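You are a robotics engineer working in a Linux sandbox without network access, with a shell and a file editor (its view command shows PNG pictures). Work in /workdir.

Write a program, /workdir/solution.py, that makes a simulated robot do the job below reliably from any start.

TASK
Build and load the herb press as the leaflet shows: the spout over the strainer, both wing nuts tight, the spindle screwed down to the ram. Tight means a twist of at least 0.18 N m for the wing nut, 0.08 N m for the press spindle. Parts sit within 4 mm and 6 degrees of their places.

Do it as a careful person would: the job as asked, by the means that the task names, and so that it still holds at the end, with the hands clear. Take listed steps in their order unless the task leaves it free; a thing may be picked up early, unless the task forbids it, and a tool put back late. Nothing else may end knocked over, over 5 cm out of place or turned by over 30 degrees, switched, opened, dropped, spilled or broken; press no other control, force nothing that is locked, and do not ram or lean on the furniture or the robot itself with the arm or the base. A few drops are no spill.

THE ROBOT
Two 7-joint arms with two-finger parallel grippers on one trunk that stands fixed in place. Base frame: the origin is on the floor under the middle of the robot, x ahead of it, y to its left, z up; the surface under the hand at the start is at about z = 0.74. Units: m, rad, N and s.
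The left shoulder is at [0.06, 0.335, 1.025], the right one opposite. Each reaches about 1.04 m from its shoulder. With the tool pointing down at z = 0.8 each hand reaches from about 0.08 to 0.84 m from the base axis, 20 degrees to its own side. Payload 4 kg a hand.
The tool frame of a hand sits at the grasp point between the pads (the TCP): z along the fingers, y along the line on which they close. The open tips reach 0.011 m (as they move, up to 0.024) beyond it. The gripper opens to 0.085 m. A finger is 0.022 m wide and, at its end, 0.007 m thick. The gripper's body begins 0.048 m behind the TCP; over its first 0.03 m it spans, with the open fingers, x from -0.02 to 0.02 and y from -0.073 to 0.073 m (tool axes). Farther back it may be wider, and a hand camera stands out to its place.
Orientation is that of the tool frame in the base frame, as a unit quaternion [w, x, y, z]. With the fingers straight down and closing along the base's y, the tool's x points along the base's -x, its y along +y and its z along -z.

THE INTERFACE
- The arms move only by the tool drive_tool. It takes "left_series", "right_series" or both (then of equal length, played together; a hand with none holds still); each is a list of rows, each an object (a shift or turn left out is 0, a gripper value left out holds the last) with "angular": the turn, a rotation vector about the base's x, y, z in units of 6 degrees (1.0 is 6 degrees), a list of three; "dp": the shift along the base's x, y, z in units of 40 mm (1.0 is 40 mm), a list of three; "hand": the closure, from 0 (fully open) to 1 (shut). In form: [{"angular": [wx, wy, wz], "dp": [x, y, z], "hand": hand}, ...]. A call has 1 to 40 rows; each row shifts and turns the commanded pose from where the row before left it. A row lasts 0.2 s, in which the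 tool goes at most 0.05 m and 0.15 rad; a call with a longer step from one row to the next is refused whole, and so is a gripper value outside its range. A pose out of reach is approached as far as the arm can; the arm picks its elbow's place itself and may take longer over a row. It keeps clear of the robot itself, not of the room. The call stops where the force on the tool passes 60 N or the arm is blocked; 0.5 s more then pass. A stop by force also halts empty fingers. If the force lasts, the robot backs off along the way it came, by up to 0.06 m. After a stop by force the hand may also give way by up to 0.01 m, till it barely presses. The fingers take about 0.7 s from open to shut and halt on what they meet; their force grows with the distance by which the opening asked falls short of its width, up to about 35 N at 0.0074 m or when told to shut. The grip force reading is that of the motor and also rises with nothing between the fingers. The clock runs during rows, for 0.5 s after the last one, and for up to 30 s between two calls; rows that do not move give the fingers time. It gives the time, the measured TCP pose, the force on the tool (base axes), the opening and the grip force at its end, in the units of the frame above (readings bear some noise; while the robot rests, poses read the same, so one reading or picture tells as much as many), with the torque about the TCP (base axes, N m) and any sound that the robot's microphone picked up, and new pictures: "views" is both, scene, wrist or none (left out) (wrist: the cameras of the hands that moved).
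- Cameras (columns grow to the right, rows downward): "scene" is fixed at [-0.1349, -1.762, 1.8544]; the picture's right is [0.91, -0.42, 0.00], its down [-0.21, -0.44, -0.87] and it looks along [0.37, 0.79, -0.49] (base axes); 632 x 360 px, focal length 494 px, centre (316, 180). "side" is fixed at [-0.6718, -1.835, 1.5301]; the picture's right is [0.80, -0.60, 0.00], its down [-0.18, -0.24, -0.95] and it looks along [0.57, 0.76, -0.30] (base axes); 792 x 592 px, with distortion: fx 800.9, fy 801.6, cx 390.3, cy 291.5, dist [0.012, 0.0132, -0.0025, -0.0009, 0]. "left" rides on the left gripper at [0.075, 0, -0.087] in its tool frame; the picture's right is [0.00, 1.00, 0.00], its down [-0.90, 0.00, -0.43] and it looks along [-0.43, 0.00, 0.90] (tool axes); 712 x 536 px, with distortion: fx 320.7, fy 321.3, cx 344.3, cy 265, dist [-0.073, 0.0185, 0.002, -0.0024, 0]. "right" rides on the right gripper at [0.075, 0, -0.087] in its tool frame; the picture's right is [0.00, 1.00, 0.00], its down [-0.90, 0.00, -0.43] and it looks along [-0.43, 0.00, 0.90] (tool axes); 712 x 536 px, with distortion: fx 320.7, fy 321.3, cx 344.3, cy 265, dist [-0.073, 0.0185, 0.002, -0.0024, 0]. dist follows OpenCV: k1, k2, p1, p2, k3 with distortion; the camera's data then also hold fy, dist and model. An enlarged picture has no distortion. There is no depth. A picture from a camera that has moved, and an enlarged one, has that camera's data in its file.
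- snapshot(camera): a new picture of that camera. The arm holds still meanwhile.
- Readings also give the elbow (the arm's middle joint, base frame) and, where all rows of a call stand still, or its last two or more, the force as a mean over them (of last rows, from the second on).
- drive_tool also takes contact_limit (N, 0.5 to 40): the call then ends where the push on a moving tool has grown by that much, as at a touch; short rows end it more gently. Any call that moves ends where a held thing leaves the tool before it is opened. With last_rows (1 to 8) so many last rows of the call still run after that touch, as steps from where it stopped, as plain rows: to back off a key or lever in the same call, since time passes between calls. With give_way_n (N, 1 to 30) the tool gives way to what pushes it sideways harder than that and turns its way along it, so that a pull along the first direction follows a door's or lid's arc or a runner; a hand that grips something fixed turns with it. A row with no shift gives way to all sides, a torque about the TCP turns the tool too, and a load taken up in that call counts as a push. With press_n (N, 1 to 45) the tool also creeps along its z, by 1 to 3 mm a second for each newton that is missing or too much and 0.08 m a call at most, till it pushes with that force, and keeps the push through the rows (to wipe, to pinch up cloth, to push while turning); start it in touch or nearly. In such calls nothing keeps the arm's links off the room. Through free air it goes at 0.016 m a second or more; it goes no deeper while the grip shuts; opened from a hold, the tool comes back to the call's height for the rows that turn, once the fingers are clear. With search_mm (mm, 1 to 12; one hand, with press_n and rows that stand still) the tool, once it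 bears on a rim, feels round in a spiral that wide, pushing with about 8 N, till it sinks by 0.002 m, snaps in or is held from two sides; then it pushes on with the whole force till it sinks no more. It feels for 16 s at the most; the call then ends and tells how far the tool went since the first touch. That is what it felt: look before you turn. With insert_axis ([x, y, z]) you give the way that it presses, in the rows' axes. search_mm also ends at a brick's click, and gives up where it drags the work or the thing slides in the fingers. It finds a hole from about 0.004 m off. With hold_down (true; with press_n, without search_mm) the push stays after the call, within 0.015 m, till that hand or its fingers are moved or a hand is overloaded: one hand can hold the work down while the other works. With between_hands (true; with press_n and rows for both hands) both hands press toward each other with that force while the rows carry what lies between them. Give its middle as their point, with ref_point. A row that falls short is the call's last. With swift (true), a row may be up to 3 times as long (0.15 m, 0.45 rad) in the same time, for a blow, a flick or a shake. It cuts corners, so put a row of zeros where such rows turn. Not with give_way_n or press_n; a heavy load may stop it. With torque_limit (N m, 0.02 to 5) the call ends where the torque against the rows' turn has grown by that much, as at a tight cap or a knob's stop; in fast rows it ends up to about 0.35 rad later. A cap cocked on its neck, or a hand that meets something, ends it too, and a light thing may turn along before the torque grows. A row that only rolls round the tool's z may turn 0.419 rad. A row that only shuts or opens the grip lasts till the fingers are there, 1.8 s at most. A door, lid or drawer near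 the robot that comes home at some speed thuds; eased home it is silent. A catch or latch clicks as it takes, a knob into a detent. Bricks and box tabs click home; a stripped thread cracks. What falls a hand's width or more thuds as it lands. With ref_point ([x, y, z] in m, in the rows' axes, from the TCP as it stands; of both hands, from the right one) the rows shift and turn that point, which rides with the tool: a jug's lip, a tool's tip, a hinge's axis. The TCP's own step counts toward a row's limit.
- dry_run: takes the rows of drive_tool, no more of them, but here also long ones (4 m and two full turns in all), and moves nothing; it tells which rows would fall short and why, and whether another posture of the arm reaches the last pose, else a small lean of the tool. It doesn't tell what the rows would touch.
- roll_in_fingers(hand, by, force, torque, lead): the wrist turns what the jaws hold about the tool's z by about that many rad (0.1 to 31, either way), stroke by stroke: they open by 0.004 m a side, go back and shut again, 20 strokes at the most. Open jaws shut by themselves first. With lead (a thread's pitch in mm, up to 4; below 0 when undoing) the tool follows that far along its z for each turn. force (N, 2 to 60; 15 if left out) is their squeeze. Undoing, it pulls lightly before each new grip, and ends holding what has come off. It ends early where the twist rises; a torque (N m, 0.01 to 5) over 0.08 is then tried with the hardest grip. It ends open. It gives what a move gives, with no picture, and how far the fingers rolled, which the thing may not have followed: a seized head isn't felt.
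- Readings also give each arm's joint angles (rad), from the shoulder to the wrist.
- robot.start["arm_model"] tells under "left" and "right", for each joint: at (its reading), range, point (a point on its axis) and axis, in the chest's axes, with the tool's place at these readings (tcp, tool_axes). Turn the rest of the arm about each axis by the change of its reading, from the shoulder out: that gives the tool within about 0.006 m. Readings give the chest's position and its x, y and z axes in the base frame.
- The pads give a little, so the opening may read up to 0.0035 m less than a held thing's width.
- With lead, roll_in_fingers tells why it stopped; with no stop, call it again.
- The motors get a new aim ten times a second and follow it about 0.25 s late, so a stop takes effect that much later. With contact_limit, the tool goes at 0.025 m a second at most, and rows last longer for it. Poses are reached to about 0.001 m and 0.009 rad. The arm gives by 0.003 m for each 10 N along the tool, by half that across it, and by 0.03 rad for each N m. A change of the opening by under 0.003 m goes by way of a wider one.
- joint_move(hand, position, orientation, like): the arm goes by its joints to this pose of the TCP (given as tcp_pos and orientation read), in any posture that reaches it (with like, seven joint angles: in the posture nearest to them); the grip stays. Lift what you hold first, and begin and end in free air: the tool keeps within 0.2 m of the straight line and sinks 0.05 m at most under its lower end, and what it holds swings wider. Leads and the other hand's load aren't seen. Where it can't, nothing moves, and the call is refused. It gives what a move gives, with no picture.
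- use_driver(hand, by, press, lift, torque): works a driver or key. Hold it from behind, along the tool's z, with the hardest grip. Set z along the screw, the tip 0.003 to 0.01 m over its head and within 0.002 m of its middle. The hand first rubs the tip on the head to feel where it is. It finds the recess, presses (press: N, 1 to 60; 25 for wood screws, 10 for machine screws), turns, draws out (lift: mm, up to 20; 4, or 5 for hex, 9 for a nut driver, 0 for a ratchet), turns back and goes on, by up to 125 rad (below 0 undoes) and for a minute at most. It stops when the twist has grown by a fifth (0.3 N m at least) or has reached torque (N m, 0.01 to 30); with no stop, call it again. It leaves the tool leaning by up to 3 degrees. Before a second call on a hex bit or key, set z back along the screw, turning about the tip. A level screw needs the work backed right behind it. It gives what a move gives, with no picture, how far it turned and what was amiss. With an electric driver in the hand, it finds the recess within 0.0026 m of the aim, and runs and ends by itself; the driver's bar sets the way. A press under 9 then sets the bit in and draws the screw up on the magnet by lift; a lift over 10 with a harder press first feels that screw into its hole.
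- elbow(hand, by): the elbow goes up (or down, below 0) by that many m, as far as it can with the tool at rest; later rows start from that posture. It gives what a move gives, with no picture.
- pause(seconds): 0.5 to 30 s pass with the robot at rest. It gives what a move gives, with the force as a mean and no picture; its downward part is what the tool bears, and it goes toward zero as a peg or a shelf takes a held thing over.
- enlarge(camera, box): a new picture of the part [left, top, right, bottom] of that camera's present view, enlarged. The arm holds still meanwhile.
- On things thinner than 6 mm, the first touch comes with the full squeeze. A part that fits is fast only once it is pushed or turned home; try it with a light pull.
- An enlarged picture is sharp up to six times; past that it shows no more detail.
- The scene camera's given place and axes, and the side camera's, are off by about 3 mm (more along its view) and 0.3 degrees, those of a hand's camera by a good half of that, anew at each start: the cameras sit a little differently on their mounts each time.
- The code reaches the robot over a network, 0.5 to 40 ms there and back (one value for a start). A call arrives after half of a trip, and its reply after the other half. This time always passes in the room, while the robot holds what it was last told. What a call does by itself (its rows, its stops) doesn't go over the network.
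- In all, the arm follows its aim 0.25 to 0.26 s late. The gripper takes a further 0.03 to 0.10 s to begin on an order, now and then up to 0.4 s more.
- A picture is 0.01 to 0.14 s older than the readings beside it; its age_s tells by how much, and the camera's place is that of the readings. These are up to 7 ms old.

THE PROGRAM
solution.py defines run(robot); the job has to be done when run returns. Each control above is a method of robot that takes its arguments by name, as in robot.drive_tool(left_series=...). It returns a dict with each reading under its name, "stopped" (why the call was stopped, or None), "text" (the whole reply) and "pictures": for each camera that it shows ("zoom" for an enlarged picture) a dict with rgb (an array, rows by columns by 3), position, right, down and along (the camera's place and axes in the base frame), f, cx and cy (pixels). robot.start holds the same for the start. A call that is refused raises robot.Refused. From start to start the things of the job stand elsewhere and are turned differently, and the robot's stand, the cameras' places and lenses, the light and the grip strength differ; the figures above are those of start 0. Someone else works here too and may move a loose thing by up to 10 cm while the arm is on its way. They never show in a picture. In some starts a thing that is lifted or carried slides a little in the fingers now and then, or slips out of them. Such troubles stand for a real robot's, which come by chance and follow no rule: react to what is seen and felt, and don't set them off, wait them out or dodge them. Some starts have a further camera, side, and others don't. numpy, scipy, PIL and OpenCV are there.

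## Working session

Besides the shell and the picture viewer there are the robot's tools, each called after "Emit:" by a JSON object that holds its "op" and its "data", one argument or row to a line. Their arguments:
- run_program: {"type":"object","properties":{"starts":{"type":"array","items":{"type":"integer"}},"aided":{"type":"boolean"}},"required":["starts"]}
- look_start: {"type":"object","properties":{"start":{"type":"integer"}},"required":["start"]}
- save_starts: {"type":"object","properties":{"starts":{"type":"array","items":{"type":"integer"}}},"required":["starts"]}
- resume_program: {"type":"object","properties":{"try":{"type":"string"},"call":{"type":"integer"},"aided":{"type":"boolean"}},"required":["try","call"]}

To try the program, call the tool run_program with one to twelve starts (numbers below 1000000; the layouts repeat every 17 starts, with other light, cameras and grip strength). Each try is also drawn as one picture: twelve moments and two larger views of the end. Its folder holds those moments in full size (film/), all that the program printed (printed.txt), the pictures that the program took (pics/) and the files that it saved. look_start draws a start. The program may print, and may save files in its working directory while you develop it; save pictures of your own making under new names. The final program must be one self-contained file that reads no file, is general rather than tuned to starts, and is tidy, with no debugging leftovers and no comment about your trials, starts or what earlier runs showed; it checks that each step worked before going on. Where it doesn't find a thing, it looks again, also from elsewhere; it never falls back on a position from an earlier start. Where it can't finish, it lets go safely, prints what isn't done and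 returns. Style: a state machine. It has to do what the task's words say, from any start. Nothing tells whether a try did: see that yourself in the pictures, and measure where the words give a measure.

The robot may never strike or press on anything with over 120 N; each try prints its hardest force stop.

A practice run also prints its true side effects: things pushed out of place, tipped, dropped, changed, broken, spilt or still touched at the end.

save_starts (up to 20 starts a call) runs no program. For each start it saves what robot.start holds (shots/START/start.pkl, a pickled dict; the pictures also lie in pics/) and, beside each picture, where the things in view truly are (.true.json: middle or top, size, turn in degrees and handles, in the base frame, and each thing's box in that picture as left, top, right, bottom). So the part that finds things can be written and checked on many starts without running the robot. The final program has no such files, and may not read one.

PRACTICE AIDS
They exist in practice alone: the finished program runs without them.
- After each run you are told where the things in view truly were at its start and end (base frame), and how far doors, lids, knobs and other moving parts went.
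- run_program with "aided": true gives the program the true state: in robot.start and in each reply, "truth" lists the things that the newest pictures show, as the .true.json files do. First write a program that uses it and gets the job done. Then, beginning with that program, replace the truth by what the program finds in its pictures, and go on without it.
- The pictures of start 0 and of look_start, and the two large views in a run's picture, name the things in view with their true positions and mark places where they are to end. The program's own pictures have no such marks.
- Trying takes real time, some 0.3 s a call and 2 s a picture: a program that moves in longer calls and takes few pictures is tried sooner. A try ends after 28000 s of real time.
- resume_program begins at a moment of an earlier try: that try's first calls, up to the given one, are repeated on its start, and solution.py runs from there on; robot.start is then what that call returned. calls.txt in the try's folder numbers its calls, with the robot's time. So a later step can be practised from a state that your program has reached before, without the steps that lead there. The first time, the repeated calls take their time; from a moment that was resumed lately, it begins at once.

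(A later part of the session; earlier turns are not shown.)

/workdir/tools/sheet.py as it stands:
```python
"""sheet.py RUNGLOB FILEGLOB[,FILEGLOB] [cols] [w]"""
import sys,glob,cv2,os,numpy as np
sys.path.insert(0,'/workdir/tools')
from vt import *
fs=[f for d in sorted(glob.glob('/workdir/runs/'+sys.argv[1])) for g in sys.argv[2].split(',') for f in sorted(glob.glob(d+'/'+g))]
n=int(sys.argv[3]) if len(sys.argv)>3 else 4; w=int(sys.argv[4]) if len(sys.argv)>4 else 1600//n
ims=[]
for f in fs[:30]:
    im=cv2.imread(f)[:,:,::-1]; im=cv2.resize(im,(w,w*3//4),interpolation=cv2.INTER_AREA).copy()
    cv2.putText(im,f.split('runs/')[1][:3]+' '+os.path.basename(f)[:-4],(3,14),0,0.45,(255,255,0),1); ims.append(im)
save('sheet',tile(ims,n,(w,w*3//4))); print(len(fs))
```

View /workdir/runs/015_start11/film.png

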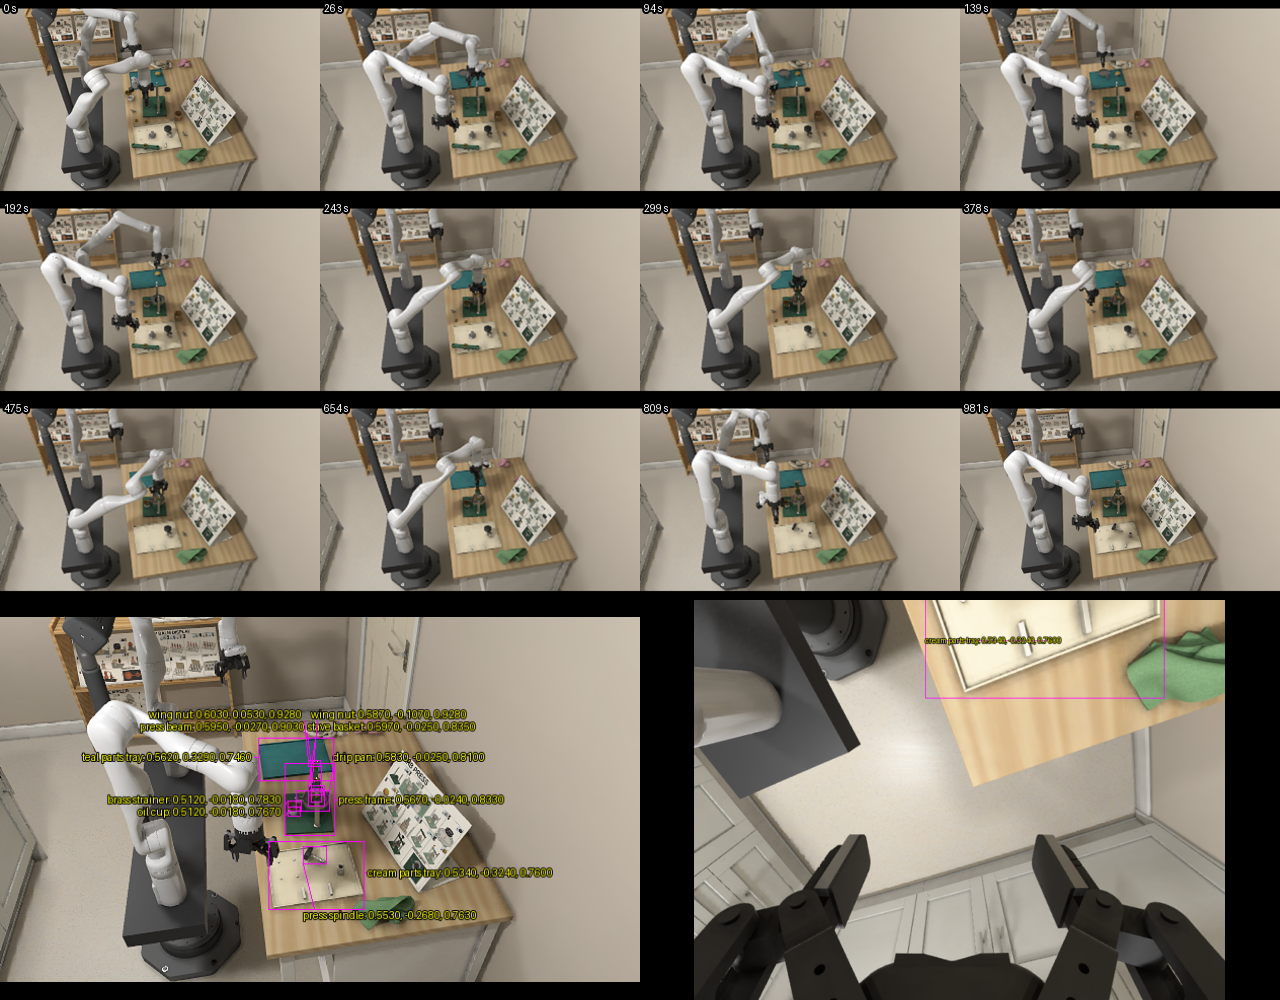

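```bash
cd /workdir; awk '/START_THREAD wing nut call 214/,/call 236/' runs/015_start11/log.txt | cut -c1-230; awk '/ALIGN spindle/,/FIND/' runs/015_start11/log.txt | cut -c1-230; tail -3 runs/015_start11/log.txt | cut -c1-200; python tools/sheet.py '015*' 'v*spindle.jpg,v*_nut.jpg' 5 320
```

```text
## START_THREAD wing nut call 214 real 609 cpu 106
      . 215 396 r 6 {'contact_limit': 3} [0.5874 -0.1067 0.9510] yaw -21 gap 18.4 F [0.60 -0.10 0.10] M [0.00 0.00 0.02] q [-0.04 0.93 -1.08 1.13 0.79 1.49 1.89] stopped in row 5 (right hand): the force on the tool changed by as m
lowered [-0.13 -0.21 0.51]
      . 216 403 r 31 {'press_n': 3, 'insert_axis': [0, 0, -1]} [0.5867 -0.1059 0.9498] yaw 93 gap 18.4 F [-0.50 2.50 0.90] M [0.05 0.03 0.03] q [0.38 0.70 -0.03 1.16 0.02 1.28 -1.92]
sank 1.2 of 1.02
      . 217 404 r 7 {'contact_limit': 2.5} [0.5867 -0.1059 0.9498] yaw 93 gap 18.4 F [-1.00 1.40 0.40] M [0.02 0.01 0.01] q [0.38 0.70 -0.03 1.16 0.02 1.28 -1.92] stopped in row 3 (right hand): the force on the tool changed by as 
## REGRIP wing nut call 217 real 646 cpu 106
      . 218 405 r 1  [0.5876 -0.1067 0.9496] yaw 93 gap 55.5 F [0.10 -0.70 -0.40] M [-0.01 0.02 -0.01] q [0.39 0.70 -0.03 1.15 0.02 1.29 -1.92]
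      . 219 406 r 3  [0.5874 -0.1069 0.9514] yaw 93 gap 55.5 F [0.00 -0.40 -0.10] M [0.03 0.01 0.02] q [0.38 0.70 -0.03 1.16 0.02 1.29 -1.92]
      . 220 410 r 10  [0.5867 -0.1064 0.9515] yaw -87 gap 55.5 F [0.40 0.20 0.60] M [0.01 -0.04 0.00] q [-0.05 0.94 -1.12 1.13 0.82 1.50 0.72]
      . 221 411 r 1  [0.5867 -0.1063 0.9514] yaw -87 gap 18.6 F [-0.40 -0.10 0.10] M [0.02 0.01 -0.04] q [-0.05 0.94 -1.12 1.13 0.82 1.50 0.73]
## SCREW wing nut call 221 real 654 cpu 106
      . 222 414 r 12 {'torque_limit': 0.1} [0.5867 -0.1066 0.9504] yaw 94 gap 18.6 F [-0.10 -0.10 -0.10] M [-0.01 -0.03 -0.04] q [0.84 0.83 0.98 1.19 -0.67 1.44 -1.46]
turns 1.18 F [-0.50 -0.30 -0.70] M -0.04
## REGRIP wing nut call 222 real 666 cpu 106
      . 223 415 r 1  [0.5867 -0.1066 0.9504] yaw 94 gap 55.5 F [0.00 0.60 0.40] M [0.02 -0.02 0.03] q [0.84 0.83 0.98 1.19 -0.67 1.44 -1.46]
      . 224 418 r 10  [0.5867 -0.1064 0.9506] yaw -86 gap 55.5 F [-0.70 0.10 0.00] M [0.01 -0.01 0.01] q [-0.09 1.03 -1.31 1.13 0.98 1.59 0.66]
      . 225 419 r 1  [0.5867 -0.1067 0.9505] yaw -86 gap 18.4 F [0.00 0.10 -0.60] M [0.01 -0.04 0.01] q [-0.08 1.03 -1.31 1.13 0.98 1.59 0.67]
## SCREW wing nut call 225 real 675 cpu 106
      . 226 422 r 12 {'torque_limit': 0.1} [0.5867 -0.1063 0.9499] yaw 98 gap 18.4 F [-0.50 -0.50 2.90] M [0.02 -0.03 -0.02] q [0.83 0.81 0.93 1.19 -0.63 1.42 -1.41]
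turns 1.67 F [0.20 -0.60 2.90] M -0.03
## REGRIP wing nut call 226 real 686 cpu 106
      . 227 423 r 1  [0.5864 -0.1068 0.9486] yaw 98 gap 54.7 F [0.80 0.10 0.30] M [-0.01 0.01 0.01] q [0.83 0.81 0.92 1.19 -0.63 1.41 -1.40]
      . 228 426 r 10  [0.5862 -0.1076 0.9499] yaw -82 gap 54.7 F [-1.40 -0.20 -0.40] M [0.01 -0.03 -0.02] q [-0.08 1.02 -1.29 1.13 0.96 1.58 0.74]
      . 229 427 r 1  [0.5868 -0.1071 0.9500] yaw -82 gap 18.5 F [0.20 0.70 0.40] M [0.06 -0.02 -0.03] q [-0.08 1.02 -1.29 1.13 0.96 1.58 0.74]
## SCREW wing nut call 229 real 693 cpu 106
      . 230 430 r 12 {'torque_limit': 0.1} [0.5864 -0.1057 0.9491] yaw 98 gap 18.5 F [-0.10 0.00 2.20] M [0.07 -0.04 -0.01] q [0.94 0.97 1.33 1.20 -0.94 1.59 -1.24]
turns 2.17 F [1.30 0.20 2.60] M 0.01
## REGRIP wing nut call 230 real 702 cpu 106
      . 231 432 r 1  [0.5863 -0.1068 0.9478] yaw 98 gap 54.7 F [-0.60 0.00 -0.20] M [0.00 -0.05 0.04] q [0.94 0.97 1.33 1.20 -0.94 1.59 -1.24]
      . 232 434 r 10  [0.5873 -0.1081 0.9483] yaw -82 gap 54.7 F [0.20 -0.30 -0.60] M [-0.02 0.00 0.00] q [-0.01 0.89 -0.96 1.13 0.69 1.44 0.88]
      . 233 436 r 1  [0.5871 -0.1080 0.9485] yaw -82 gap 18.4 F [-0.70 -0.10 0.20] M [0.01 0.02 -0.03] q [-0.01 0.88 -0.96 1.13 0.69 1.44 0.88]
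## SCREW wing nut call 233 real 710 cpu 106
      . 234 439 r 12 {'torque_limit': 0.1} [0.5867 -0.1055 0.9476] yaw 90 gap 18.4 F [1.10 1.90 0.50] M [0.12 0.00 -0.05] q [0.89 0.88 1.10 1.19 -0.77 1.48 -1.47]
turns 2.69 F [0.90 2.20 1.10] M -0.05
## REGRIP wing nut call 234 real 722 cpu 106
      . 235 440 r 1  [0.5865 -0.1074 0.9476] yaw 90 gap 55.7 F [0.20 0.50 -0.20] M [0.01 0.01 -0.01] q [0.89 0.88 1.10 1.19 -0.76 1.48 -1.47]
      . 236 443 r 10  [0.5865 -0.1072 0.9467] yaw -90 gap 55.7 F [0.40 0.20 -0.60] M [0.00 -0.03 0.02] q [-0.07 0.98 -1.20 1.14 0.89 1.53 0.63]
      . 237 444 r 1  [0.5866 -0.1069 0.9469] yaw -90 gap 18.0 F [1.40 0.40 0.10] M [-0.02 -0.01 -0.02] q [-0.07 0.98 -1.19 1.14 0.89 1.53 0.63]
## SCREW wing nut call 237 real 728 cpu 106
      . 238 447 r 12 {'torque_limit': 0.1} [0.5866 -0.1061 0.9460] yaw 96 gap 18.0 F [1.00 1.60 -0.20] M [0.12 -0.08 -0.02] q [0.87 0.85 1.04 1.20 -0.73 1.45 -1.38]
turns 3.18 F [0.60 1.40 0.40] M -0.04
## REGRIP wing nut call 238 real 737 cpu 107
      . 239 448 r 1  [0.5865 -0.1072 0.9459] yaw 96 gap 55.5 F [-0.80 -0.50 -0.70] M [0.02 0.00 0.01] q [0.87 0.86 1.04 1.20 -0.72 1.45 -1.39]
      . 240 449 r 3  [0.5865 -0.1069 0.9475] yaw 96 gap 55.5 F [-0.70 0.30 -0.10] M [0.00 0.00 0.00] q [0.87 0.86 1.04 1.19 -0.72 1.46 -1.39]
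      . 241 452 r 10  [0.5868 -0.1072 0.9475] yaw -84 gap 55.5 F [0.30 -0.40 -0.30] M [0.02 -0.01 -0.02] q [-0.08 1.00 -1.25 1.14 0.93 1.55 0.72]
      . 242 453 r 1  [0.5866 -0.1068 0.9476] yaw -84 gap 18.4 F [-2.70 -0.20 -0.50] M [0.00 0.01 0.02] q [-0.08 1.00 -1.24 1.13 0.92 1.55 0.73]
## SCREW wing nut call 242 real 743 cpu 107
      . 243 457 r 12 {'torque_limit': 0.1} [0.5867 -0.1063 0.9466] yaw 97 gap 18.4 F [-1.10 -0.80 0.00] M [0.05 -0.06 -0.04] q [0.81 0.81 0.87 1.18 -0.59 1.40 -1.45]
turns 3.67 F [-1.40 -0.40 0.30] M -0.02
## REGRIP wing nut call 243 real 755 cpu 107
      . 244 458 r 1  [0.5867 -0.1063 0.9467] yaw 97 gap 54.8 F [-0.10 -0.10 -0.70] M [0.00 0.01 0.00] q [0.81 0.81 0.87 1.18 -0.59 1.40 -1.45]
      . 245 461 r 10  [0.5871 -0.1071 0.9465] yaw -83 gap 54.8 F [-0.20 -0.10 0.00] M [0.01 -0.01 0.01] q [-0.09 1.04 -1.33 1.14 0.99 1.59 0.70]
      . 246 462 r 1  [0.5869 -0.1072 0.9465] yaw -83 gap 18.4 F [-2.20 -0.70 -0.40] M [0.01 0.05 0.02] q [-0.09 1.04 -1.33 1.14 0.99 1.59 0.71]
## SCREW wing nut call 246 real 761 cpu 107
      . 247 470 r 33 {'torque_limit': 0.1} [0.5866 -0.1059 0.9458] yaw 99 gap 18.4 F [-0.70 0.60 -3.00] M [-0.02 -0.04 -0.02] q [0.06 0.81 -0.73 1.14 0.51 1.36 -2.14]
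turns 4.17 F [-0.50 0.70 -3.00] M -0.03
## REGRIP wing nut call 247 real 788 cpu 107
      . 248 472 r 1  [0.5866 -0.1061 0.9466] yaw 99 gap 54.8 F [0.40 0.70 -0.10] M [0.02 -0.02 0.00] q [0.07 0.81 -0.73 1.14 0.51 1.36 -2.14]
      . 249 475 r 10  [0.5867 -0.1071 0.9467] yaw -81 gap 54.8 F [-0.50 -0.90 0.10] M [0.01 -0.02 -0.02] q [-0.10 1.05 -1.36 1.15 1.02 1.60 0.73]
      . 250 476 r 1  [0.5865 -0.1070 0.9467] yaw -81 gap 18.6 F [0.00 0.40 0.20] M [-0.02 -0.02 0.04] q [-0.09 1.05 -1.36 1.15 1.02 1.60 0.73]
## SCREW wing nut call 250 real 797 cpu 107
      . 251 484 r 33 {'torque_limit': 0.1} [0.5866 -0.1061 0.9459] yaw 100 gap 18.6 F [-3.00 -1.20 0.90] M [0.00 -0.03 -0.03] q [0.05 0.83 -0.77 1.14 0.55 1.37 -2.15]
turns 4.67 F [-2.50 -0.30 0.80] M -0.01
## REGRIP wing nut call 251 real 823 cpu 107
      . 252 485 r 1  [0.5869 -0.1060 0.9470] yaw 100 gap 54.9 F [0.00 0.40 -0.90] M [0.01 -0.04 0.00] q [0.05 0.82 -0.77 1.14 0.54 1.38 -2.15]
      . 253 488 r 10  [0.5865 -0.1069 0.9466] yaw -80 gap 54.9 F [-0.70 0.50 -0.10] M [0.01 0.01 -0.01] q [-0.10 1.06 -1.38 1.15 1.03 1.61 0.73]
      . 254 489 r 1  [0.5867 -0.1068 0.9466] yaw -80 gap 18.5 F [-0.20 0.30 0.20] M [-0.01 -0.02 -0.02] q [-0.10 1.06 -1.38 1.14 1.03 1.61 0.73]
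## SCREW wing nut call 254 real 830 cpu 107
      . 255 494 r 33 {'torque_limit': 0.1} [0.5868 -0.1066 0.9462] yaw -179 gap 18.5 F [-0.30 -1.00 -0.60] M [0.01 0.02 -0.08] q [-0.04 0.93 -1.09 1.14 0.80 1.48 -0.88] stopped in row 19 (right hand): the torque grew by the amount
turns 4.94 F [0.40 -1.50 -0.50] M -0.07
## TIGHTEN wing nut call 255 real 845 cpu 107
twist 4.94 -0.07 [0.40 -1.50 -0.50]
      . 256 495 r 2  [0.5868 -0.1066 0.9462] yaw 179 gap 18.5 F [0.30 -0.30 0.20] M [0.06 0.03 0.12] q [-0.04 0.93 -1.08 1.14 0.79 1.48 -0.91]
twist 4.94 0.13 [1.00 -0.80 0.30]
      . 257 496 r 2  [0.5868 -0.1067 0.9462] yaw 177 gap 18.5 F [0.80 0.10 0.20] M [0.00 0.04 0.13] q [-0.04 0.93 -1.07 1.14 0.79 1.48 -0.94]
twist 4.95 0.14 [1.50 -0.40 0.30]
      . 258 496 r 2  [0.5868 -0.1067 0.9462] yaw 175 gap 18.5 F [1.10 -0.30 0.60] M [-0.03 0.00 0.16] q [-0.04 0.92 -1.06 1.14 0.78 1.47 -0.97]
twist 4.96 0.17 [1.80 -0.80 0.70]
      . 259 497 r 2  [0.5868 -0.1067 0.9462] yaw 173 gap 18.5 F [-0.90 -0.30 -0.10] M [-0.05 -0.01 0.10] q [-0.04 0.92 -1.05 1.14 0.77 1.47 -1.00]
twist 4.96 0.11 [-0.20 -0.80 0.00]
      . 260 498 r 2  [0.5868 -0.1066 0.9462] yaw 171 gap 18.5 F [-0.10 -0.50 -0.80] M [0.00 0.05 0.17] q [-0.03 0.92 -1.04 1.14 0.77 1.47 -1.03]
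twist 4.97 0.18 [0.60 -1.00 -0.70]
      . 261 499 r 2  [0.5867 -0.1066 0.9462] yaw 169 gap 18.5 F [0.30 0.90 -0.60] M [-0.01 0.03 0.14] q [-0.03 0.92 -1.04 1.14 0.76 1.46 -1.06]
twist 4.97 0.15 [1.00 0.40 -0.50]
      . 262 500 r 2  [0.5867 -0.1066 0.9462] yaw 167 gap 18.5 F [-2.60 0.30 0.00] M [0.01 0.04 0.20] q [-0.03 0.91 -1.03 1.13 0.75 1.46 -1.09]
twist 4.98 0.21 [-1.90 -0.20 0.10]
      . 263 501 r 2  [0.5869 -0.1066 0.9462] yaw 165 gap 18.8 F [-1.60 -1.80 0.30] M [-0.05 -0.01 0.18] q [-0.02 0.91 -1.02 1.14 0.75 1.46 -1.12]
twist 4.98 0.19 [-0.90 -2.30 0.40]
      . 264 502 r 2  [0.5871 -0.1063 0.9461] yaw 164 gap 18.8 F [-0.50 -0.90 0.10] M [-0.02 0.05 0.11] q [-0.02 0.90 -1.01 1.14 0.74 1.45 -1.15]
twist 4.99 0.12 [0.20 -1.40 0.20]
      . 265 503 r 2  [0.5870 -0.1063 0.9461] yaw 161 gap 18.8 F [0.30 0.40 0.20] M [0.03 -0.05 0.15] q [-0.03 0.91 -1.03 1.14 0.75 1.46 -1.20]
twist 4.99 0.16 [1.00 -0.10 0.30]
      . 266 504 r 2  [0.5870 -0.1063 0.9461] yaw 160 gap 18.8 F [0.60 -0.50 0.00] M [0.05 -0.02 0.22] q [-0.02 0.91 -1.02 1.14 0.75 1.46 -1.23]
twist 5 0.23 [1.30 -1.00 0.10]
      . 267 505 r 2  [0.5871 -0.1064 0.9461] yaw 157 gap 18.8 F [0.70 -0.70 0.30] M [-0.01 -0.03 0.15] q [-0.02 0.90 -1.01 1.14 0.74 1.45 -1.26]
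twist 5.01 0.16 [1.40 -1.20 0.40]
      . 268 506 r 2  [0.5870 -0.1064 0.9461] yaw 155 gap 18.8 F [0.9000 -0.2000 0.9000] M [-0.08 0.04 0.12] q [-0.02 0.90 -1.00 1.14 0.73 1.45 -1.29]
twist 5.01 0.13 [1.60 -0.70 1.00]
      . 269 506 r 2  [0.5870 -0.1064 0.9461] yaw 153 gap 18.8 F [-0.60 -0.50 0.30] M [-0.02 0.00 0.09] q [-0.02 0.90 -0.99 1.14 0.73 1.45 -1.32]
twist 5.02 0.1 [0.10 -1.00 0.40]
      . 270 507 r 2  [0.5871 -0.1065 0.9461] yaw 151 gap 18.8 F [-0.40 -0.70 1.00] M [-0.02 0.04 0.07] q [-0.02 0.89 -0.98 1.14 0.72 1.44 -1.35]
twist 5.02 0.08 [0.3000 -1.2000 1.1000]
      . 271 508 r 2  [0.5873 -0.1066 0.9461] yaw 149 gap 18.8 F [-0.40 -3.10 0.40] M [0.00 0.02 0.09] q [-0.01 0.89 -0.97 1.14 0.71 1.44 -1.38]
twist 5.03 0.1 [0.30 -3.60 0.50]
      . 272 509 r 2  [0.5874 -0.1066 0.9461] yaw 147 gap 18.8 F [-0.80 -3.00 -0.10] M [-0.02 0.00 0.09] q [-0.01 0.89 -0.96 1.13 0.71 1.44 -1.41]
twist 5.03 0.1 [-0.10 -3.50 0.00]
      . 273 510 r 2  [0.5875 -0.1066 0.9460] yaw 145 gap 18.8 F [-0.90 -3.70 0.20] M [-0.04 0.03 0.03] q [-0.00 0.89 -0.95 1.13 0.70 1.44 -1.45]
twist 5.04 0.04 [-0.20 -4.20 0.30]
      . 274 511 r 2  [0.5872 -0.1066 0.9460] yaw 143 gap 18.4 F [-0.20 -1.90 0.70] M [-0.04 -0.01 0.10] q [-0.01 0.88 -0.95 1.14 0.69 1.43 -1.48]
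twist 5.05 0.11 [0.50 -2.40 0.80]
      . 275 512 r 2  [0.5870 -0.1064 0.9460] yaw 141 gap 18.4 F [-0.20 -3.00 0.50] M [-0.03 0.00 0.09] q [0.00 0.88 -0.94 1.14 0.68 1.43 -1.50]
twist 5.05 0.1 [0.50 -3.50 0.60]
      . 276 513 r 2  [0.5868 -0.1063 0.9460] yaw 139 gap 18.4 F [-0.90 -0.20 0.40] M [-0.01 0.00 0.10] q [0.00 0.87 -0.93 1.14 0.68 1.42 -1.54]
twist 5.06 0.11 [-0.20 -0.70 0.50]
      . 277 514 r 2  [0.5868 -0.1063 0.9460] yaw 138 gap 18.4 F [0.10 -0.50 0.60] M [0.07 -0.05 0.21] q [0.00 0.87 -0.92 1.14 0.67 1.42 -1.57]
twist 5.06 0.22 [0.80 -1.00 0.70]
      . 278 515 r 2  [0.5868 -0.1063 0.9460] yaw 135 gap 18.4 F [0.80 0.60 -0.50] M [-0.03 0.14 0.21] q [0.01 0.87 -0.91 1.14 0.66 1.42 -1.60]
twist 5.07 0.22 [1.50 0.10 -0.40]
      . 279 516 r 2  [0.5868 -0.1063 0.9459] yaw 134 gap 18.4 F [-0.50 -2.00 0.40] M [-0.02 0.00 0.33] q [0.01 0.87 -0.90 1.14 0.65 1.41 -1.63]
twist 5.07 0.34 [0.20 -2.50 0.50]
      . 280 516 r 2  [0.5868 -0.1063 0.9459] yaw 131 gap 18.4 F [-0.50 0.50 -0.70] M [-0.04 -0.13 0.28] q [0.00 0.87 -0.92 1.14 0.67 1.42 -1.67]
## REGRIP wing nut call 280 real 907 cpu 107
      . 281 518 r 1  [0.5869 -0.1063 0.9460] yaw 131 gap 55.0 F [0.40 -0.10 0.30] M [-0.02 0.03 0.00] q [0.00 0.87 -0.92 1.14 0.66 1.42 -1.68]
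      . 282 521 r 10  [0.5865 -0.1072 0.9457] yaw -49 gap 55.0 F [0.60 -0.10 -0.20] M [0.02 -0.02 0.01] q [-0.11 1.12 -1.49 1.15 1.12 1.67 1.24]
      . 283 522 r 1  [0.5869 -0.1068 0.9459] yaw -49 gap 18.2 F [-0.30 0.80 -0.20] M [0.01 -0.02 0.09] q [-0.10 1.12 -1.49 1.15 1.12 1.68 1.24]
## SCREW wing nut call 283 real 913 cpu 107
      . 284 523 r 38 {'torque_limit': 0.1} [0.5870 -0.1070 0.9459] yaw -49 gap 18.2 F [-0.20 -0.30 -0.50] M [0.06 -0.04 -0.08] q [-0.10 1.11 -1.48 1.14 1.12 1.67 1.24] stopped in row 2 (right hand): the torque grew by the amount a
turns 5.08 F [-0.80 -0.20 -0.30] M -0.09
## TIGHTEN wing nut call 284 real 915 cpu 107
twist 5.08 -0.09 [-0.80 -0.20 -0.30]
      . 285 524 r 2  [0.5869 -0.1068 0.9459] yaw -50 gap 18.2 F [0.40 0.30 0.20] M [-0.04 -0.02 0.28] q [-0.10 1.11 -1.47 1.14 1.11 1.67 1.22]
twist 5.08 0.27 [-0.20 0.40 0.40]
      . 286 525 r 2  [0.5868 -0.1067 0.9459] yaw -52 gap 18.6 F [0.20 0.50 -0.50] M [0.05 -0.10 0.40] q [-0.10 1.11 -1.47 1.14 1.11 1.67 1.19]
twist 5.09 0.39 [-0.40 0.60 -0.30]
      . 287 526 r 1  [0.5869 -0.1067 0.9459] yaw -53 gap 27.9 F [0.00 0.30 -0.10] M [0.00 0.01 0.00] q [-0.10 1.11 -1.46 1.14 1.11 1.67 1.18]
      . 288 527 r 5  [0.5874 -0.1066 0.9916] yaw -53 gap 27.9 F [0.70 0.00 -0.10] M [0.01 -0.03 -0.04] q [-0.07 1.06 -1.49 1.04 1.09 1.75 1.22]
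## CHECK wing nut call 288 real 922 cpu 107
check 0.31 0.154 [-0.48 0.00 0.13] 0.185 43.5
      true [0.60 -0.54 0.40] yaw -19 tilt 0 foot 0.918 
>> the wing nut is in place
## CHOOSE wing nut call 289 real 923 cpu 107
plan right cost 3.86 grip 1 0.019 direct True open 0.033 yaw -59.2 lean 4.39
## APPROACH wing nut call 289 real 924 cpu 107
      . 290 532 r 15  [0.7320 -0.3405 0.8461] yaw -59 gap 32.6 F [0.30 -0.10 -0.60] M [0.02 0.01 -0.01] q [-0.32 1.35 -1.41 0.67 1.23 1.64 1.77]
sight wing nut 0.506 [1.02 -0.38 -1.03]
   resting [0.09 -0.03 -0.41] 0.639   0.585 0.582
   at [0.7323 -0.3383 0.7400] yaw 119.9 tilt 0 views 5 0.508
      true [0.75 0.28 0.50] yaw 120 tilt 0 foot 0.74 
plan right cost 2.69 grip 0 0.019 direct True open 0.033 yaw -60.1 lean 0
## GRASP wing nut call 292 real 929 cpu 108
      . 293 534 r 6  [0.7311 -0.3386 0.7942] yaw -60 gap 32.6 F [-0.60 -0.30 -0.30] M [0.01 0.00 -0.01] q [-0.33 1.39 -1.34 0.80 1.28 1.53 1.65]
sight wing nut 0.483 [-0.28 0.51 1.11]
   resting [0.11 -0.18 -0.10] 1.06   0.579 0.581
   at [0.7323 -0.3383 0.7400] yaw 119.7 tilt 0 views 6 0.51
      true [0.72 0.30 0.50] yaw 120 tilt 0 foot 0.74 
      . 295 538 r 9 {'contact_limit': 4} [0.7331 -0.3394 0.7659] yaw -60 gap 32.6 F [-0.90 -0.30 0.40] M [0.01 0.00 0.01] q [-0.33 1.43 -1.34 0.80 1.31 1.50 1.65]
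      . 296 538 r 1  [0.7331 -0.3394 0.7658] yaw -60 gap 18.3 F [-0.10 0.10 0.30] M [0.01 0.00 -0.01] q [-0.33 1.43 -1.34 0.80 1.31 1.50 1.65]
< truncated lines 159-319 >
...77]
   resting [0.02 -0.14 -0.57] 0.0238   0.358 0.364
   at [0.6114 -0.3245 0.7450] yaw 0.0 tilt 0 views 6 0.379
      true [0.5976 0.5291 1.0001] yaw 77 tilt 0 foot 0.745 
plan right cost 0.179 grip 0 0.0505 direct True open 0.0645 yaw -60 lean 0
## GRASP spindle call 382 real 1310 cpu 113
      . 383 698 r 6  [0.6127 -0.3242 0.8568] yaw -60 gap 64.8 F [0.50 0.20 0.70] M [0.01 -0.01 -0.03] q [-0.43 0.93 -0.87 1.36 0.72 1.18 1.57]
sight spindle 0.469 [0.62 -1.07 -0.45]
   resting [0.04 -0.40 -0.53] 0.322   0.373 0.415
   at [0.6114 -0.3245 0.7450] yaw 0.0 tilt 0 views 7 0.397
      true [0.6424 0.4873 1.0001] yaw 77 tilt 0 foot 0.745 
      . 385 702 r 12 {'contact_limit': 4} [0.6116 -0.3243 0.8179] yaw -60 gap 64.8 F [0.50 -0.90 -0.30] M [0.02 0.02 0.02] q [-0.42 0.98 -0.86 1.40 0.78 1.11 1.54]
      . 386 703 r 1  [0.6116 -0.3243 0.8181] yaw -60 gap 51.6 F [0.00 0.30 0.20] M [0.01 -0.04 0.00] q [-0.42 0.98 -0.86 1.40 0.78 1.11 1.54]
## CARRY spindle call 386 real 1318 cpu 114
aim 0.179
carry True [0.5943 -0.0274 0.9120] tool yaw -21.1
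      . 387 709 r 21  [0.5942 -0.0278 1.0064] yaw -21 gap 51.6 F [0.50 0.00 -0.80] M [-0.03 0.00 0.00] q [0.23 0.94 -0.97 0.77 0.74 1.68 1.93]
## ALIGN spindle call 387 real 1327 cpu 115
frame 0.371 [-0.19 -0.06 -0.00] 0.0209
      true [0.84 0.23 0.29] yaw -96 tilt 0 foot 0.74 
load (0.339 0.287) ([0.13 0.13 0.04] [0.00 -0.17 0.00]) ([16.56 1.56 -7.20] [-0.87 10.22 -0.05])
      true [1.39 -0.41 0.88] yaw 115 tilt 1 foot 0.933 
      . 390 711 r 3  [0.5946 -0.0285 0.9889] yaw -21 gap 51.6 F [0.60 -0.50 -1.90] M [0.01 0.02 0.01] q [0.19 0.95 -1.01 0.83 0.76 1.64 1.90]
load (0.328 0.419) ([0.07 0.08 0.00] [-0.01 -0.05 0.00]) ([7.89 0.61 -2.42] [-0.75 5.46 -0.06])
      true [4.81 -1.52 -1.09] yaw 115 tilt 1 foot 0.915 
>> align: the spindle sits badly in the fingers
## RECOVER spindle call 391 real 1336 cpu 116
      . 392 713 r 5  [0.5954 -0.0288 1.0039] yaw -21 gap 51.6 F [0.00 0.50 -2.50] M [-0.01 -0.05 0.01] q [0.21 0.95 -1.01 0.78 0.76 1.67 1.92]
## CARRY spindle call 392 real 1338 cpu 116
aim inf
carry False [0.5760 -0.2800 0.7450] tool yaw -45.1
      . 393 718 r 18  [0.5775 -0.2793 0.8365] yaw -45 gap 51.6 F [-0.40 -0.70 -0.90] M [-0.01 0.00 0.00] q [-0.35 0.89 -0.89 1.57 0.86 1.07 1.57]
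## SET_DOWN spindle call 393 real 1348 cpu 117
load (0.375 0.38) ([-0.07 0.04 -0.04] [-0.00 -0.02 0.00]) ([-6.10 -0.26 2.26] [0.32 -4.23 0.02])
      true [4.00 -3.92 -1.31] yaw 91 tilt 5 foot 0.76 
      . 395 719 r 3  [0.5774 -0.2805 0.8240] yaw -45 gap 51.6 F [0.00 1.20 -1.50] M [-0.01 0.02 -0.03] q [-0.35 0.90 -0.87 1.59 0.88 1.04 1.55]
      . 396 721 r 8 {'contact_limit': 3} [0.5774 -0.2812 0.8180] yaw -45 gap 51.6 F [-0.30 0.50 -0.30] M [-0.02 -0.02 0.02] q [-0.34 0.91 -0.86 1.59 0.89 1.02 1.54] stopped in row 6 (right hand): the force on the tool changed by a
lowered [0.31 -0.31 1.88]
      . 397 722 r 1  [0.5774 -0.2812 0.8180] yaw -45 gap 59.7 F [-0.50 -0.10 -0.40] M [0.04 0.02 0.00] q [-0.34 0.91 -0.86 1.59 0.89 1.02 1.54]
      . 398 723 r 5  [0.5769 -0.2819 0.8779] yaw -45 gap 59.7 F [-0.20 -0.10 0.20] M [-0.02 0.02 -0.03] q [-0.37 0.82 -0.92 1.53 0.80 1.14 1.62]
## CHOOSE spindle call 398 real 1357 cpu 118
plan right cost 0.176 grip 0 0.0505 direct True open 0.0645 yaw -45 lean 0
## APPROACH spindle call 398 real 1357 cpu 118
      . 399 725 r 5  [0.5758 -0.2802 0.9045] yaw -45 gap 64.2 F [-0.10 0.60 0.50] M [-0.02 0.01 -0.01] q [-0.41 0.83 -0.97 1.44 0.70 1.24 1.72]
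poor spindle 0 1
sight spindle 0.0118 [13.72 25.70 13.75]
## FIND spindle call 401 real 1363 cpu 119
      . 402 729 r 8  [0.5761 -0.2801 1.0208] yaw -74 gap 85.2 F [-0.10 0.80 0.20] M [-0.02 0.02 -0.02] q [-0.36 0.68 -0.92 1.21 0.53 1.49 1.36]
      . 404 735 r 28  [0.5763 -0.2805 1.0217] yaw 114 gap 85.2 F [-0.60 -0.10 0.40] M [0.04 -0.01 0.03] q [-0.03 0.54 -0.21 1.23 0.11 1.39 -1.32]
      . 406 741 r 23  [0.3415 -0.5008 1.0600] yaw -111 gap 85.2 F [0.30 0.50 0.40] M [-0.02 0.00 0.02] q [-0.97 0.08 -0.45 1.74 0.03 1.33 1.71]
both ([0.3991 0.1412 1.0895] [-0.34 0.43 -1.28 1.49 0.41 1.52 2.21]) ([0.4001 -0.4389 1.0903] [-0.54 0.12 -0.26 1.60 0.03 1.43 -2.86])
both ([0.4018 0.4400 1.0878] [-1.31 0.55 -1.62 1.57 0.55 1.59 2.84]) ([0.4010 -0.1395 1.0912] [1.49 0.51 1.60 1.53 -0.52 1.62 -3.06])
both ([0.6208 0.4398 1.0903] [-0.71 0.78 -1.28 1.03 0.80 1.60 2.87]) ([0.6207 -0.1412 1.0879] [0.88 0.81 1.39 0.99 -0.85 1.67 -3.00])
both ([0.6197 0.1392 1.0922] [-0.06 0.78 -1.15 0.92 0.84 1.66 2.38]) ([0.6191 -0.4429 1.0888] [0.35 0.73 1.33 1.09 -0.84 1.64 -2.43])
>> find: the spindle is not to be seen
## RECOVER  call 418 real 1410 cpu 123
## CHOOSE  call 418 real 1410 cpu 123
## FIND  call 418 real 1410 cpu 123
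      . 419 766 l 19  [0.3400 0.5019 1.0597] yaw 111 gap 85.4 F [0.00 -0.10 1.20] M [0.02 -0.01 0.02] q [-1.50 0.15 -1.08 1.74 0.14 1.33 1.61]
      . 420 774 r 38  [0.3437 -0.4999 1.0635] yaw -111 gap 85.2 F [-0.10 0.60 -0.60] M [-0.03 0.01 -0.03] q [0.07 0.05 0.65 1.76 -0.03 1.34 1.80]
      . 421 775 r 3  [0.3395 -0.4999 1.0595] yaw -111 gap 85.2 F [-0.20 -0.20 -0.40] M [-0.01 -0.03 0.00] q [0.07 0.04 0.65 1.78 -0.03 1.32 1.80]
both ([0.3206 0.3001 1.0889] [-1.26 0.19 -1.55 1.71 0.15 1.56 2.83]) ([0.3186 -0.3002 1.0890] [0.41 -0.03 0.30 1.76 0.00 1.55 3.03])
both ([0.5199 0.5217 1.0898] [-1.02 0.68 -1.30 1.20 0.67 1.62 3.04]) ([0.5209 -0.0206 1.0895] [0.73 0.56 0.25 0.97 -0.10 1.56 2.62])
both ([0.7016 0.3017 1.0913] [-0.33 0.80 -1.10 0.87 0.83 1.52 2.71]) ([0.6984 -0.2995 1.0903] [0.03 0.61 -0.06 0.91 0.06 1.35 3.06])
both ([0.5164 0.0212 1.0884] [0.19 0.74 -1.07 0.95 0.70 1.71 2.14]) ([0.5221 -0.5208 1.0923] [-1.00 0.67 -1.25 1.18 0.64 1.62 3.06])
>> find: the spindle is not to be seen
## RECOVER  call 433 real 1450 cpu 125
## CHOOSE  call 433 real 1450 cpu 125
## FIND  call 433 real 1450 cpu 125
      . 434 796 l 19  [0.3440 0.5032 1.0600] yaw 111 gap 85.4 F [0.40 -0.80 0.40] M [-0.01 0.00 -0.04] q [-1.25 0.12 -0.78 1.73 0.09 1.33 1.66]
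      . 435 797 l 3  [0.3397 0.5002 1.0601] yaw 111 gap 85.4 F [0.20 0.40 0.20] M [0.02 0.00 0.04] q [-1.27 0.10 -0.78 1.74 0.07 1.33 1.69]
      . 436 801 r 19  [0.3406 -0.5001 1.0569] yaw -111 gap 85.2 F [0.00 -0.50 -0.40] M [-0.02 0.02 -0.01] q [-1.37 0.12 -0.90 1.75 0.10 1.32 1.66]
both ([0.3988 0.1397 1.0910] [-0.33 0.42 -1.26 1.48 0.40 1.53 2.22]) ([0.3985 -0.4388 1.0915] [-0.76 0.13 -0.52 1.59 0.07 1.44 -2.90])
both ([0.4017 0.4421 1.0894] [-1.31 0.57 -1.65 1.57 0.57 1.61 2.82]) ([0.4011 -0.1399 1.0890] [1.50 0.51 1.59 1.54 -0.51 1.61 -3.06])
both ([0.6194 0.4400 1.0896] [-0.72 0.78 -1.31 1.04 0.82 1.61 2.85]) ([0.6188 -0.1443 1.0900] [0.87 0.80 1.39 0.99 -0.85 1.67 -3.00])
both ([0.6196 0.1397 1.0915] [-0.07 0.79 -1.18 0.93 0.86 1.66 2.38]) ([0.6204 -0.4367 1.0910] [0.36 0.73 1.33 1.09 -0.84 1.64 -2.44])
>> find: the spindle is not to be seen
## RECOVER  call 448 real 1490 cpu 128
## CHOOSE  call 448 real 1490 cpu 128
## FIND  call 448 real 1490 cpu 128
      . 449 827 l 19  [0.3408 0.5006 1.0617] yaw 111 gap 85.4 F [0.80 0.70 -0.10] M [-0.03 0.00 0.01] q [-1.53 0.17 -1.14 1.73 0.16 1.35 1.58]
      . 450 835 r 38  [0.3426 -0.5006 1.0606] yaw -111 gap 85.2 F [0.30 0.00 -0.30] M [-0.01 0.02 0.04] q [0.07 0.05 0.65 1.77 -0.03 1.33 1.80]
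both ([0.3192 0.2989 1.0878] [-1.26 0.28 -1.66 1.72 0.22 1.57 2.71]) ([0.3208 -0.3019 1.0901] [0.40 -0.02 0.30 1.75 -0.00 1.55 3.04])
both ([0.5197 0.5226 1.0915] [-1.01 0.69 -1.29 1.18 0.68 1.65 3.04]) ([0.5191 -0.0177 1.0915] [0.73 0.56 0.24 0.96 -0.09 1.57 2.61])
both ([0.7019 0.2976 1.0908] [-0.33 0.80 -1.10 0.87 0.83 1.51 2.70]) ([0.7027 -0.3031 1.0876] [0.00 0.62 -0.10 0.90 0.08 1.34 3.06])
both ([0.5219 0.0219 1.0908] [0.20 0.74 -1.07 0.93 0.71 1.72 2.15]) ([0.5200 -0.5198 1.0913] [-1.01 0.66 -1.25 1.19 0.64 1.61 3.06])
>> find: the spindle is not to be seen
## RECOVER  call 462 real 1529 cpu 130
## CHOOSE  call 462 real 1529 cpu 130
## FIND  call 462 real 1529 cpu 131
      . 463 855 l 19  [0.3380 0.5010 1.0604] yaw 110 gap 85.4 F [0.20 -0.40 0.60] M [-0.02 0.01 -0.02] q [-1.27 0.10 -0.78 1.74 0.07 1.33 1.69]
      . 464 860 r 19  [0.3387 -0.4999 1.0596] yaw -110 gap 85.2 F [-0.20 -0.10 0.80] M [0.00 -0.02 -0.02] q [-1.37 0.11 -0.90 1.74 0.09 1.33 1.67]
both ([0.4012 0.1385 1.0910] [-0.32 0.43 -1.25 1.47 0.40 1.54 2.22]) ([0.3991 -0.4384 1.0905] [-0.77 0.14 -0.53 1.59 0.07 1.43 -2.90])
both ([0.4009 0.4420 1.0892] [-1.31 0.56 -1.64 1.57 0.56 1.61 2.82]) ([0.3994 -0.1390 1.0895] [1.50 0.52 1.61 1.54 -0.51 1.62 -3.06])
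both ([0.6203 0.4393 1.0883] [-0.73 0.79 -1.30 1.04 0.81 1.60 2.86]) ([0.6199 -0.1422 1.0905] [0.88 0.81 1.41 0.99 -0.87 1.69 -2.99])
both ([0.6193 0.1418 1.0923] [-0.07 0.78 -1.17 0.93 0.85 1.66 2.38]) ([0.6202 -0.4407 1.0885] [0.35 0.73 1.32 1.09 -0.83 1.64 -2.44])
>> find: the spindle is not to be seen
## RECOVER  call 476 real 1576 cpu 134
## CHOOSE  call 476 real 1576 cpu 134
## FIND  call 476 real 1576 cpu 134
      . 477 886 l 19  [0.3404 0.4995 1.0627] yaw 111 gap 85.4 F [0.3000 -0.3000 0.9000] M [0.00 0.01 0.00] q [-1.52 0.15 -1.11 1.73 0.14 1.34 1.59]
      . 478 894 r 38  [0.3400 -0.4985 1.0634] yaw -111 gap 85.2 F [-0.30 0.00 -0.20] M [-0.01 0.02 -0.02] q [0.09 0.04 0.67 1.77 -0.02 1.34 1.80]
both ([0.3203 0.3006 1.0872] [-1.24 0.27 -1.63 1.72 0.22 1.57 2.71]) ([0.3200 -0.3003 1.0905] [0.42 -0.02 0.32 1.75 -0.00 1.56 3.04])
both ([0.5204 0.5214 1.0902] [-1.01 0.68 -1.28 1.18 0.66 1.63 3.05]) ([0.5200 -0.0195 1.0873] [0.73 0.56 0.25 0.97 -0.09 1.56 2.61])
both ([0.6995 0.3002 1.0891] [-0.33 0.80 -1.09 0.88 0.82 1.51 2.71]) ([0.7004 -0.3012 1.0923] [0.00 0.62 -0.10 0.89 0.07 1.36 3.07])
both ([0.5195 0.0188 1.0906] [0.21 0.74 -1.06 0.93 0.70 1.71 2.15]) ([0.5194 -0.5184 1.0906] [-1.01 0.66 -1.24 1.20 0.63 1.61 3.05])
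>> find: the spindle is not to be seen
## RECOVER  call 490 real 1619 cpu 138
## CHOOSE  call 490 real 1619 cpu 138
## FIND  call 490 real 1619 cpu 138
      . 491 916 l 19  [0.3408 0.5003 1.0597] yaw 111 gap 85.4 F [-0.10 0.70 -0.10] M [0.00 0.01 0.00] q [-1.20 0.10 -0.71 1.74 0.07 1.33 1.68]
      . 492 920 r 19  [0.3415 -0.5009 1.0614] yaw -110 gap 85.2 F [0.30 0.10 0.30] M [0.00 -0.02 0.02] q [-1.36 0.12 -0.90 1.74 0.10 1.33 1.66]
both ([0.3987 0.1395 1.0902] [-0.32 0.41 -1.23 1.48 0.38 1.52 2.24]) ([0.3995 -0.4405 1.0877] [-0.75 0.14 -0.51 1.59 0.07 1.43 -2.91])
both ([0.3993 0.4420 1.0927] [-1.33 0.55 -1.65 1.57 0.56 1.61 2.84]) ([0.4012 -0.1410 1.0913] [1.50 0.51 1.60 1.54 -0.51 1.62 -3.06])
both ([0.6205 0.4407 1.0892] [-0.72 0.78 -1.29 1.03 0.81 1.60 2.87]) ([0.6197 -0.1414 1.0881] [0.88 0.81 1.39 0.99 -0.85 1.67 -3.00])
both ([0.6215 0.1411 1.0883] [-0.07 0.79 -1.18 0.93 0.86 1.65 2.38]) ([0.6204 -0.4393 1.0915] [0.36 0.73 1.34 1.09 -0.84 1.65 -2.44])
>> find: the spindle is not to be seen
## RECOVER  call 504 real 1659 cpu 141
## CHOOSE  call 504 real 1659 cpu 141
## FIND  call 504 real 1659 cpu 141
      . 505 946 l 19  [0.3391 0.5000 1.0605] yaw 111 gap 85.4 F [-0.20 0.30 0.20] M [0.02 0.03 -0.04] q [-1.53 0.15 -1.11 1.74 0.15 1.34 1.60]
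      . 506 954 r 38  [0.3423 -0.5002 1.0601] yaw -111 gap 85.2 F [0.00 -0.50 -0.30] M [-0.02 -0.02 0.02] q [0.07 0.04 0.64 1.78 -0.02 1.32 1.79]
both ([0.3192 0.3003 1.0907] [-1.31 0.18 -1.58 1.72 0.14 1.56 2.84]) ([0.3189 -0.2982 1.0895] [0.40 -0.02 0.29 1.75 -0.01 1.55 3.04])
both ([0.5182 0.5196 1.0890] [-1.02 0.68 -1.29 1.19 0.67 1.63 3.04]) ([0.5208 -0.0211 1.0884] [0.73 0.56 0.24 0.97 -0.09 1.56 2.61])
both ([0.7012 0.3010 1.0917] [-0.34 0.81 -1.12 0.87 0.85 1.52 2.71]) ([0.6991 -0.3016 1.0934] [0.01 0.61 -0.09 0.89 0.07 1.36 3.07])
both ([0.5187 0.0209 1.0901] [0.19 0.74 -1.09 0.94 0.72 1.71 2.14]) ([0.5190 -0.5175 1.0903] [-1.00 0.65 -1.24 1.20 0.62 1.60 3.06])
>> find: the spindle is not to be seen
## FINISH  call 518 real 1694 cpu 145
      . 519 976 l 19  [0.3401 0.4993 1.0601] yaw 110 gap 85.4 F [-0.60 0.50 0.10] M [0.01 0.01 -0.01] q [-1.24 0.10 -0.76 1.74 0.07 1.33 1.68]
      . 520 980 r 19  [0.3429 -0.5028 1.0584] yaw -111 gap 85.2 F [-0.20 -0.50 -0.20] M [0.00 -0.01 -0.02] q [-1.33 0.12 -0.88 1.74 0.10 1.33 1.64]
      . 521 981 r 3  [0.3404 -0.4995 1.0603] yaw -111 gap 85.2 F [-0.10 -0.80 0.10] M [0.01 0.02 -0.01] q [-1.34 0.11 -0.87 1.74 0.09 1.33 1.66]
>> Not done: spindle
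## ALIGN spindle call 387 real 1327 cpu 115
frame 0.371 [-0.19 -0.06 -0.00] 0.0209
      true [0.84 0.23 0.29] yaw -96 tilt 0 foot 0.74 
load (0.339 0.287) ([0.13 0.13 0.04] [0.00 -0.17 0.00]) ([16.56 1.56 -7.20] [-0.87 10.22 -0.05])
      true [1.39 -0.41 0.88] yaw 115 tilt 1 foot 0.933 
      . 390 711 r 3  [0.5946 -0.0285 0.9889] yaw -21 gap 51.6 F [0.60 -0.50 -1.90] M [0.01 0.02 0.01] q [0.19 0.95 -1.01 0.83 0.76 1.64 1.90]
load (0.328 0.419) ([0.07 0.08 0.00] [-0.01 -0.05 0.00]) ([7.89 0.61 -2.42] [-0.75 5.46 -0.06])
      true [4.81 -1.52 -1.09] yaw 115 tilt 1 foot 0.915 
>> align: the spindle sits badly in the fingers
## RECOVER spindle call 391 real 1336 cpu 116
      . 392 713 r 5  [0.5954 -0.0288 1.0039] yaw -21 gap 51.6 F [0.00 0.50 -2.50] M [-0.01 -0.05 0.01] q [0.21 0.95 -1.01 0.78 0.76 1.67 1.92]
## CARRY spindle call 392 real 1338 cpu 116
aim inf
carry False [0.5760 -0.2800 0.7450] tool yaw -45.1
      . 393 718 r 18  [0.5775 -0.2793 0.8365] yaw -45 gap 51.6 F [-0.40 -0.70 -0.90] M [-0.01 0.00 0.00] q [-0.35 0.89 -0.89 1.57 0.86 1.07 1.57]
## SET_DOWN spindle call 393 real 1348 cpu 117
load (0.375 0.38) ([-0.07 0.04 -0.04] [-0.00 -0.02 0.00]) ([-6.10 -0.26 2.26] [0.32 -4.23 0.02])
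      true [4.00 -3.92 -1.31] yaw 91 tilt 5 foot 0.76 
      . 395 719 r 3  [0.5774 -0.2805 0.8240] yaw -45 gap 51.6 F [0.00 1.20 -1.50] M [-0.01 0.02 -0.03] q [-0.35 0.90 -0.87 1.59 0.88 1.04 1.55]
      . 396 721 r 8 {'contact_limit': 3} [0.5774 -0.2812 0.8180] yaw -45 gap 51.6 F [-0.30 0.50 -0.30] M [-0.02 -0.02 0.02] q [-0.34 0.91 -0.86 1.59 0.89 1.02 1.54] stopped in row 6 (right hand): the force on the tool changed by a
lowered [0.31 -0.31 1.88]
      . 397 722 r 1  [0.5774 -0.2812 0.8180] yaw -45 gap 59.7 F [-0.50 -0.10 -0.40] M [0.04 0.02 0.00] q [-0.34 0.91 -0.86 1.59 0.89 1.02 1.54]
      . 398 723 r 5  [0.5769 -0.2819 0.8779] yaw -45 gap 59.7 F [-0.20 -0.10 0.20] M [-0.02 0.02 -0.03] q [-0.37 0.82 -0.92 1.53 0.80 1.14 1.62]
## CHOOSE spindle call 398 real 1357 cpu 118
plan right cost 0.176 grip 0 0.0505 direct True open 0.0645 yaw -45 lean 0
## APPROACH spindle call 398 real 1357 cpu 118
      . 399 725 r 5  [0.5758 -0.2802 0.9045] yaw -45 gap 64.2 F [-0.10 0.60 0.50] M [-0.02 0.01 -0.01] q [-0.41 0.83 -0.97 1.44 0.70 1.24 1.72]
poor spindle 0 1
sight spindle 0.0118 [13.72 25.70 13.75]
## FIND spindle call 401 real 1363 cpu 119
      . 520 980 r 19  [0.3429 -0.5028 1.0584] yaw -111 gap 85.2 F [-0.20 -0.50 -0.20] M [0.00 -0.01 -0.02] q [-1.33 0.12 -0.88 1.74 0.10 1.33 1.64]
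      . 521 981 r 3  [0.3404 -0.4995 1.0603] yaw -111 gap 85.2 F [-0.10 -0.80 0.10] M [0.01 0.02 -0.01] q [-1.34 0.11 -0.87 1.74 0.09 1.33 1.66]
>> Not done: spindle
16
```

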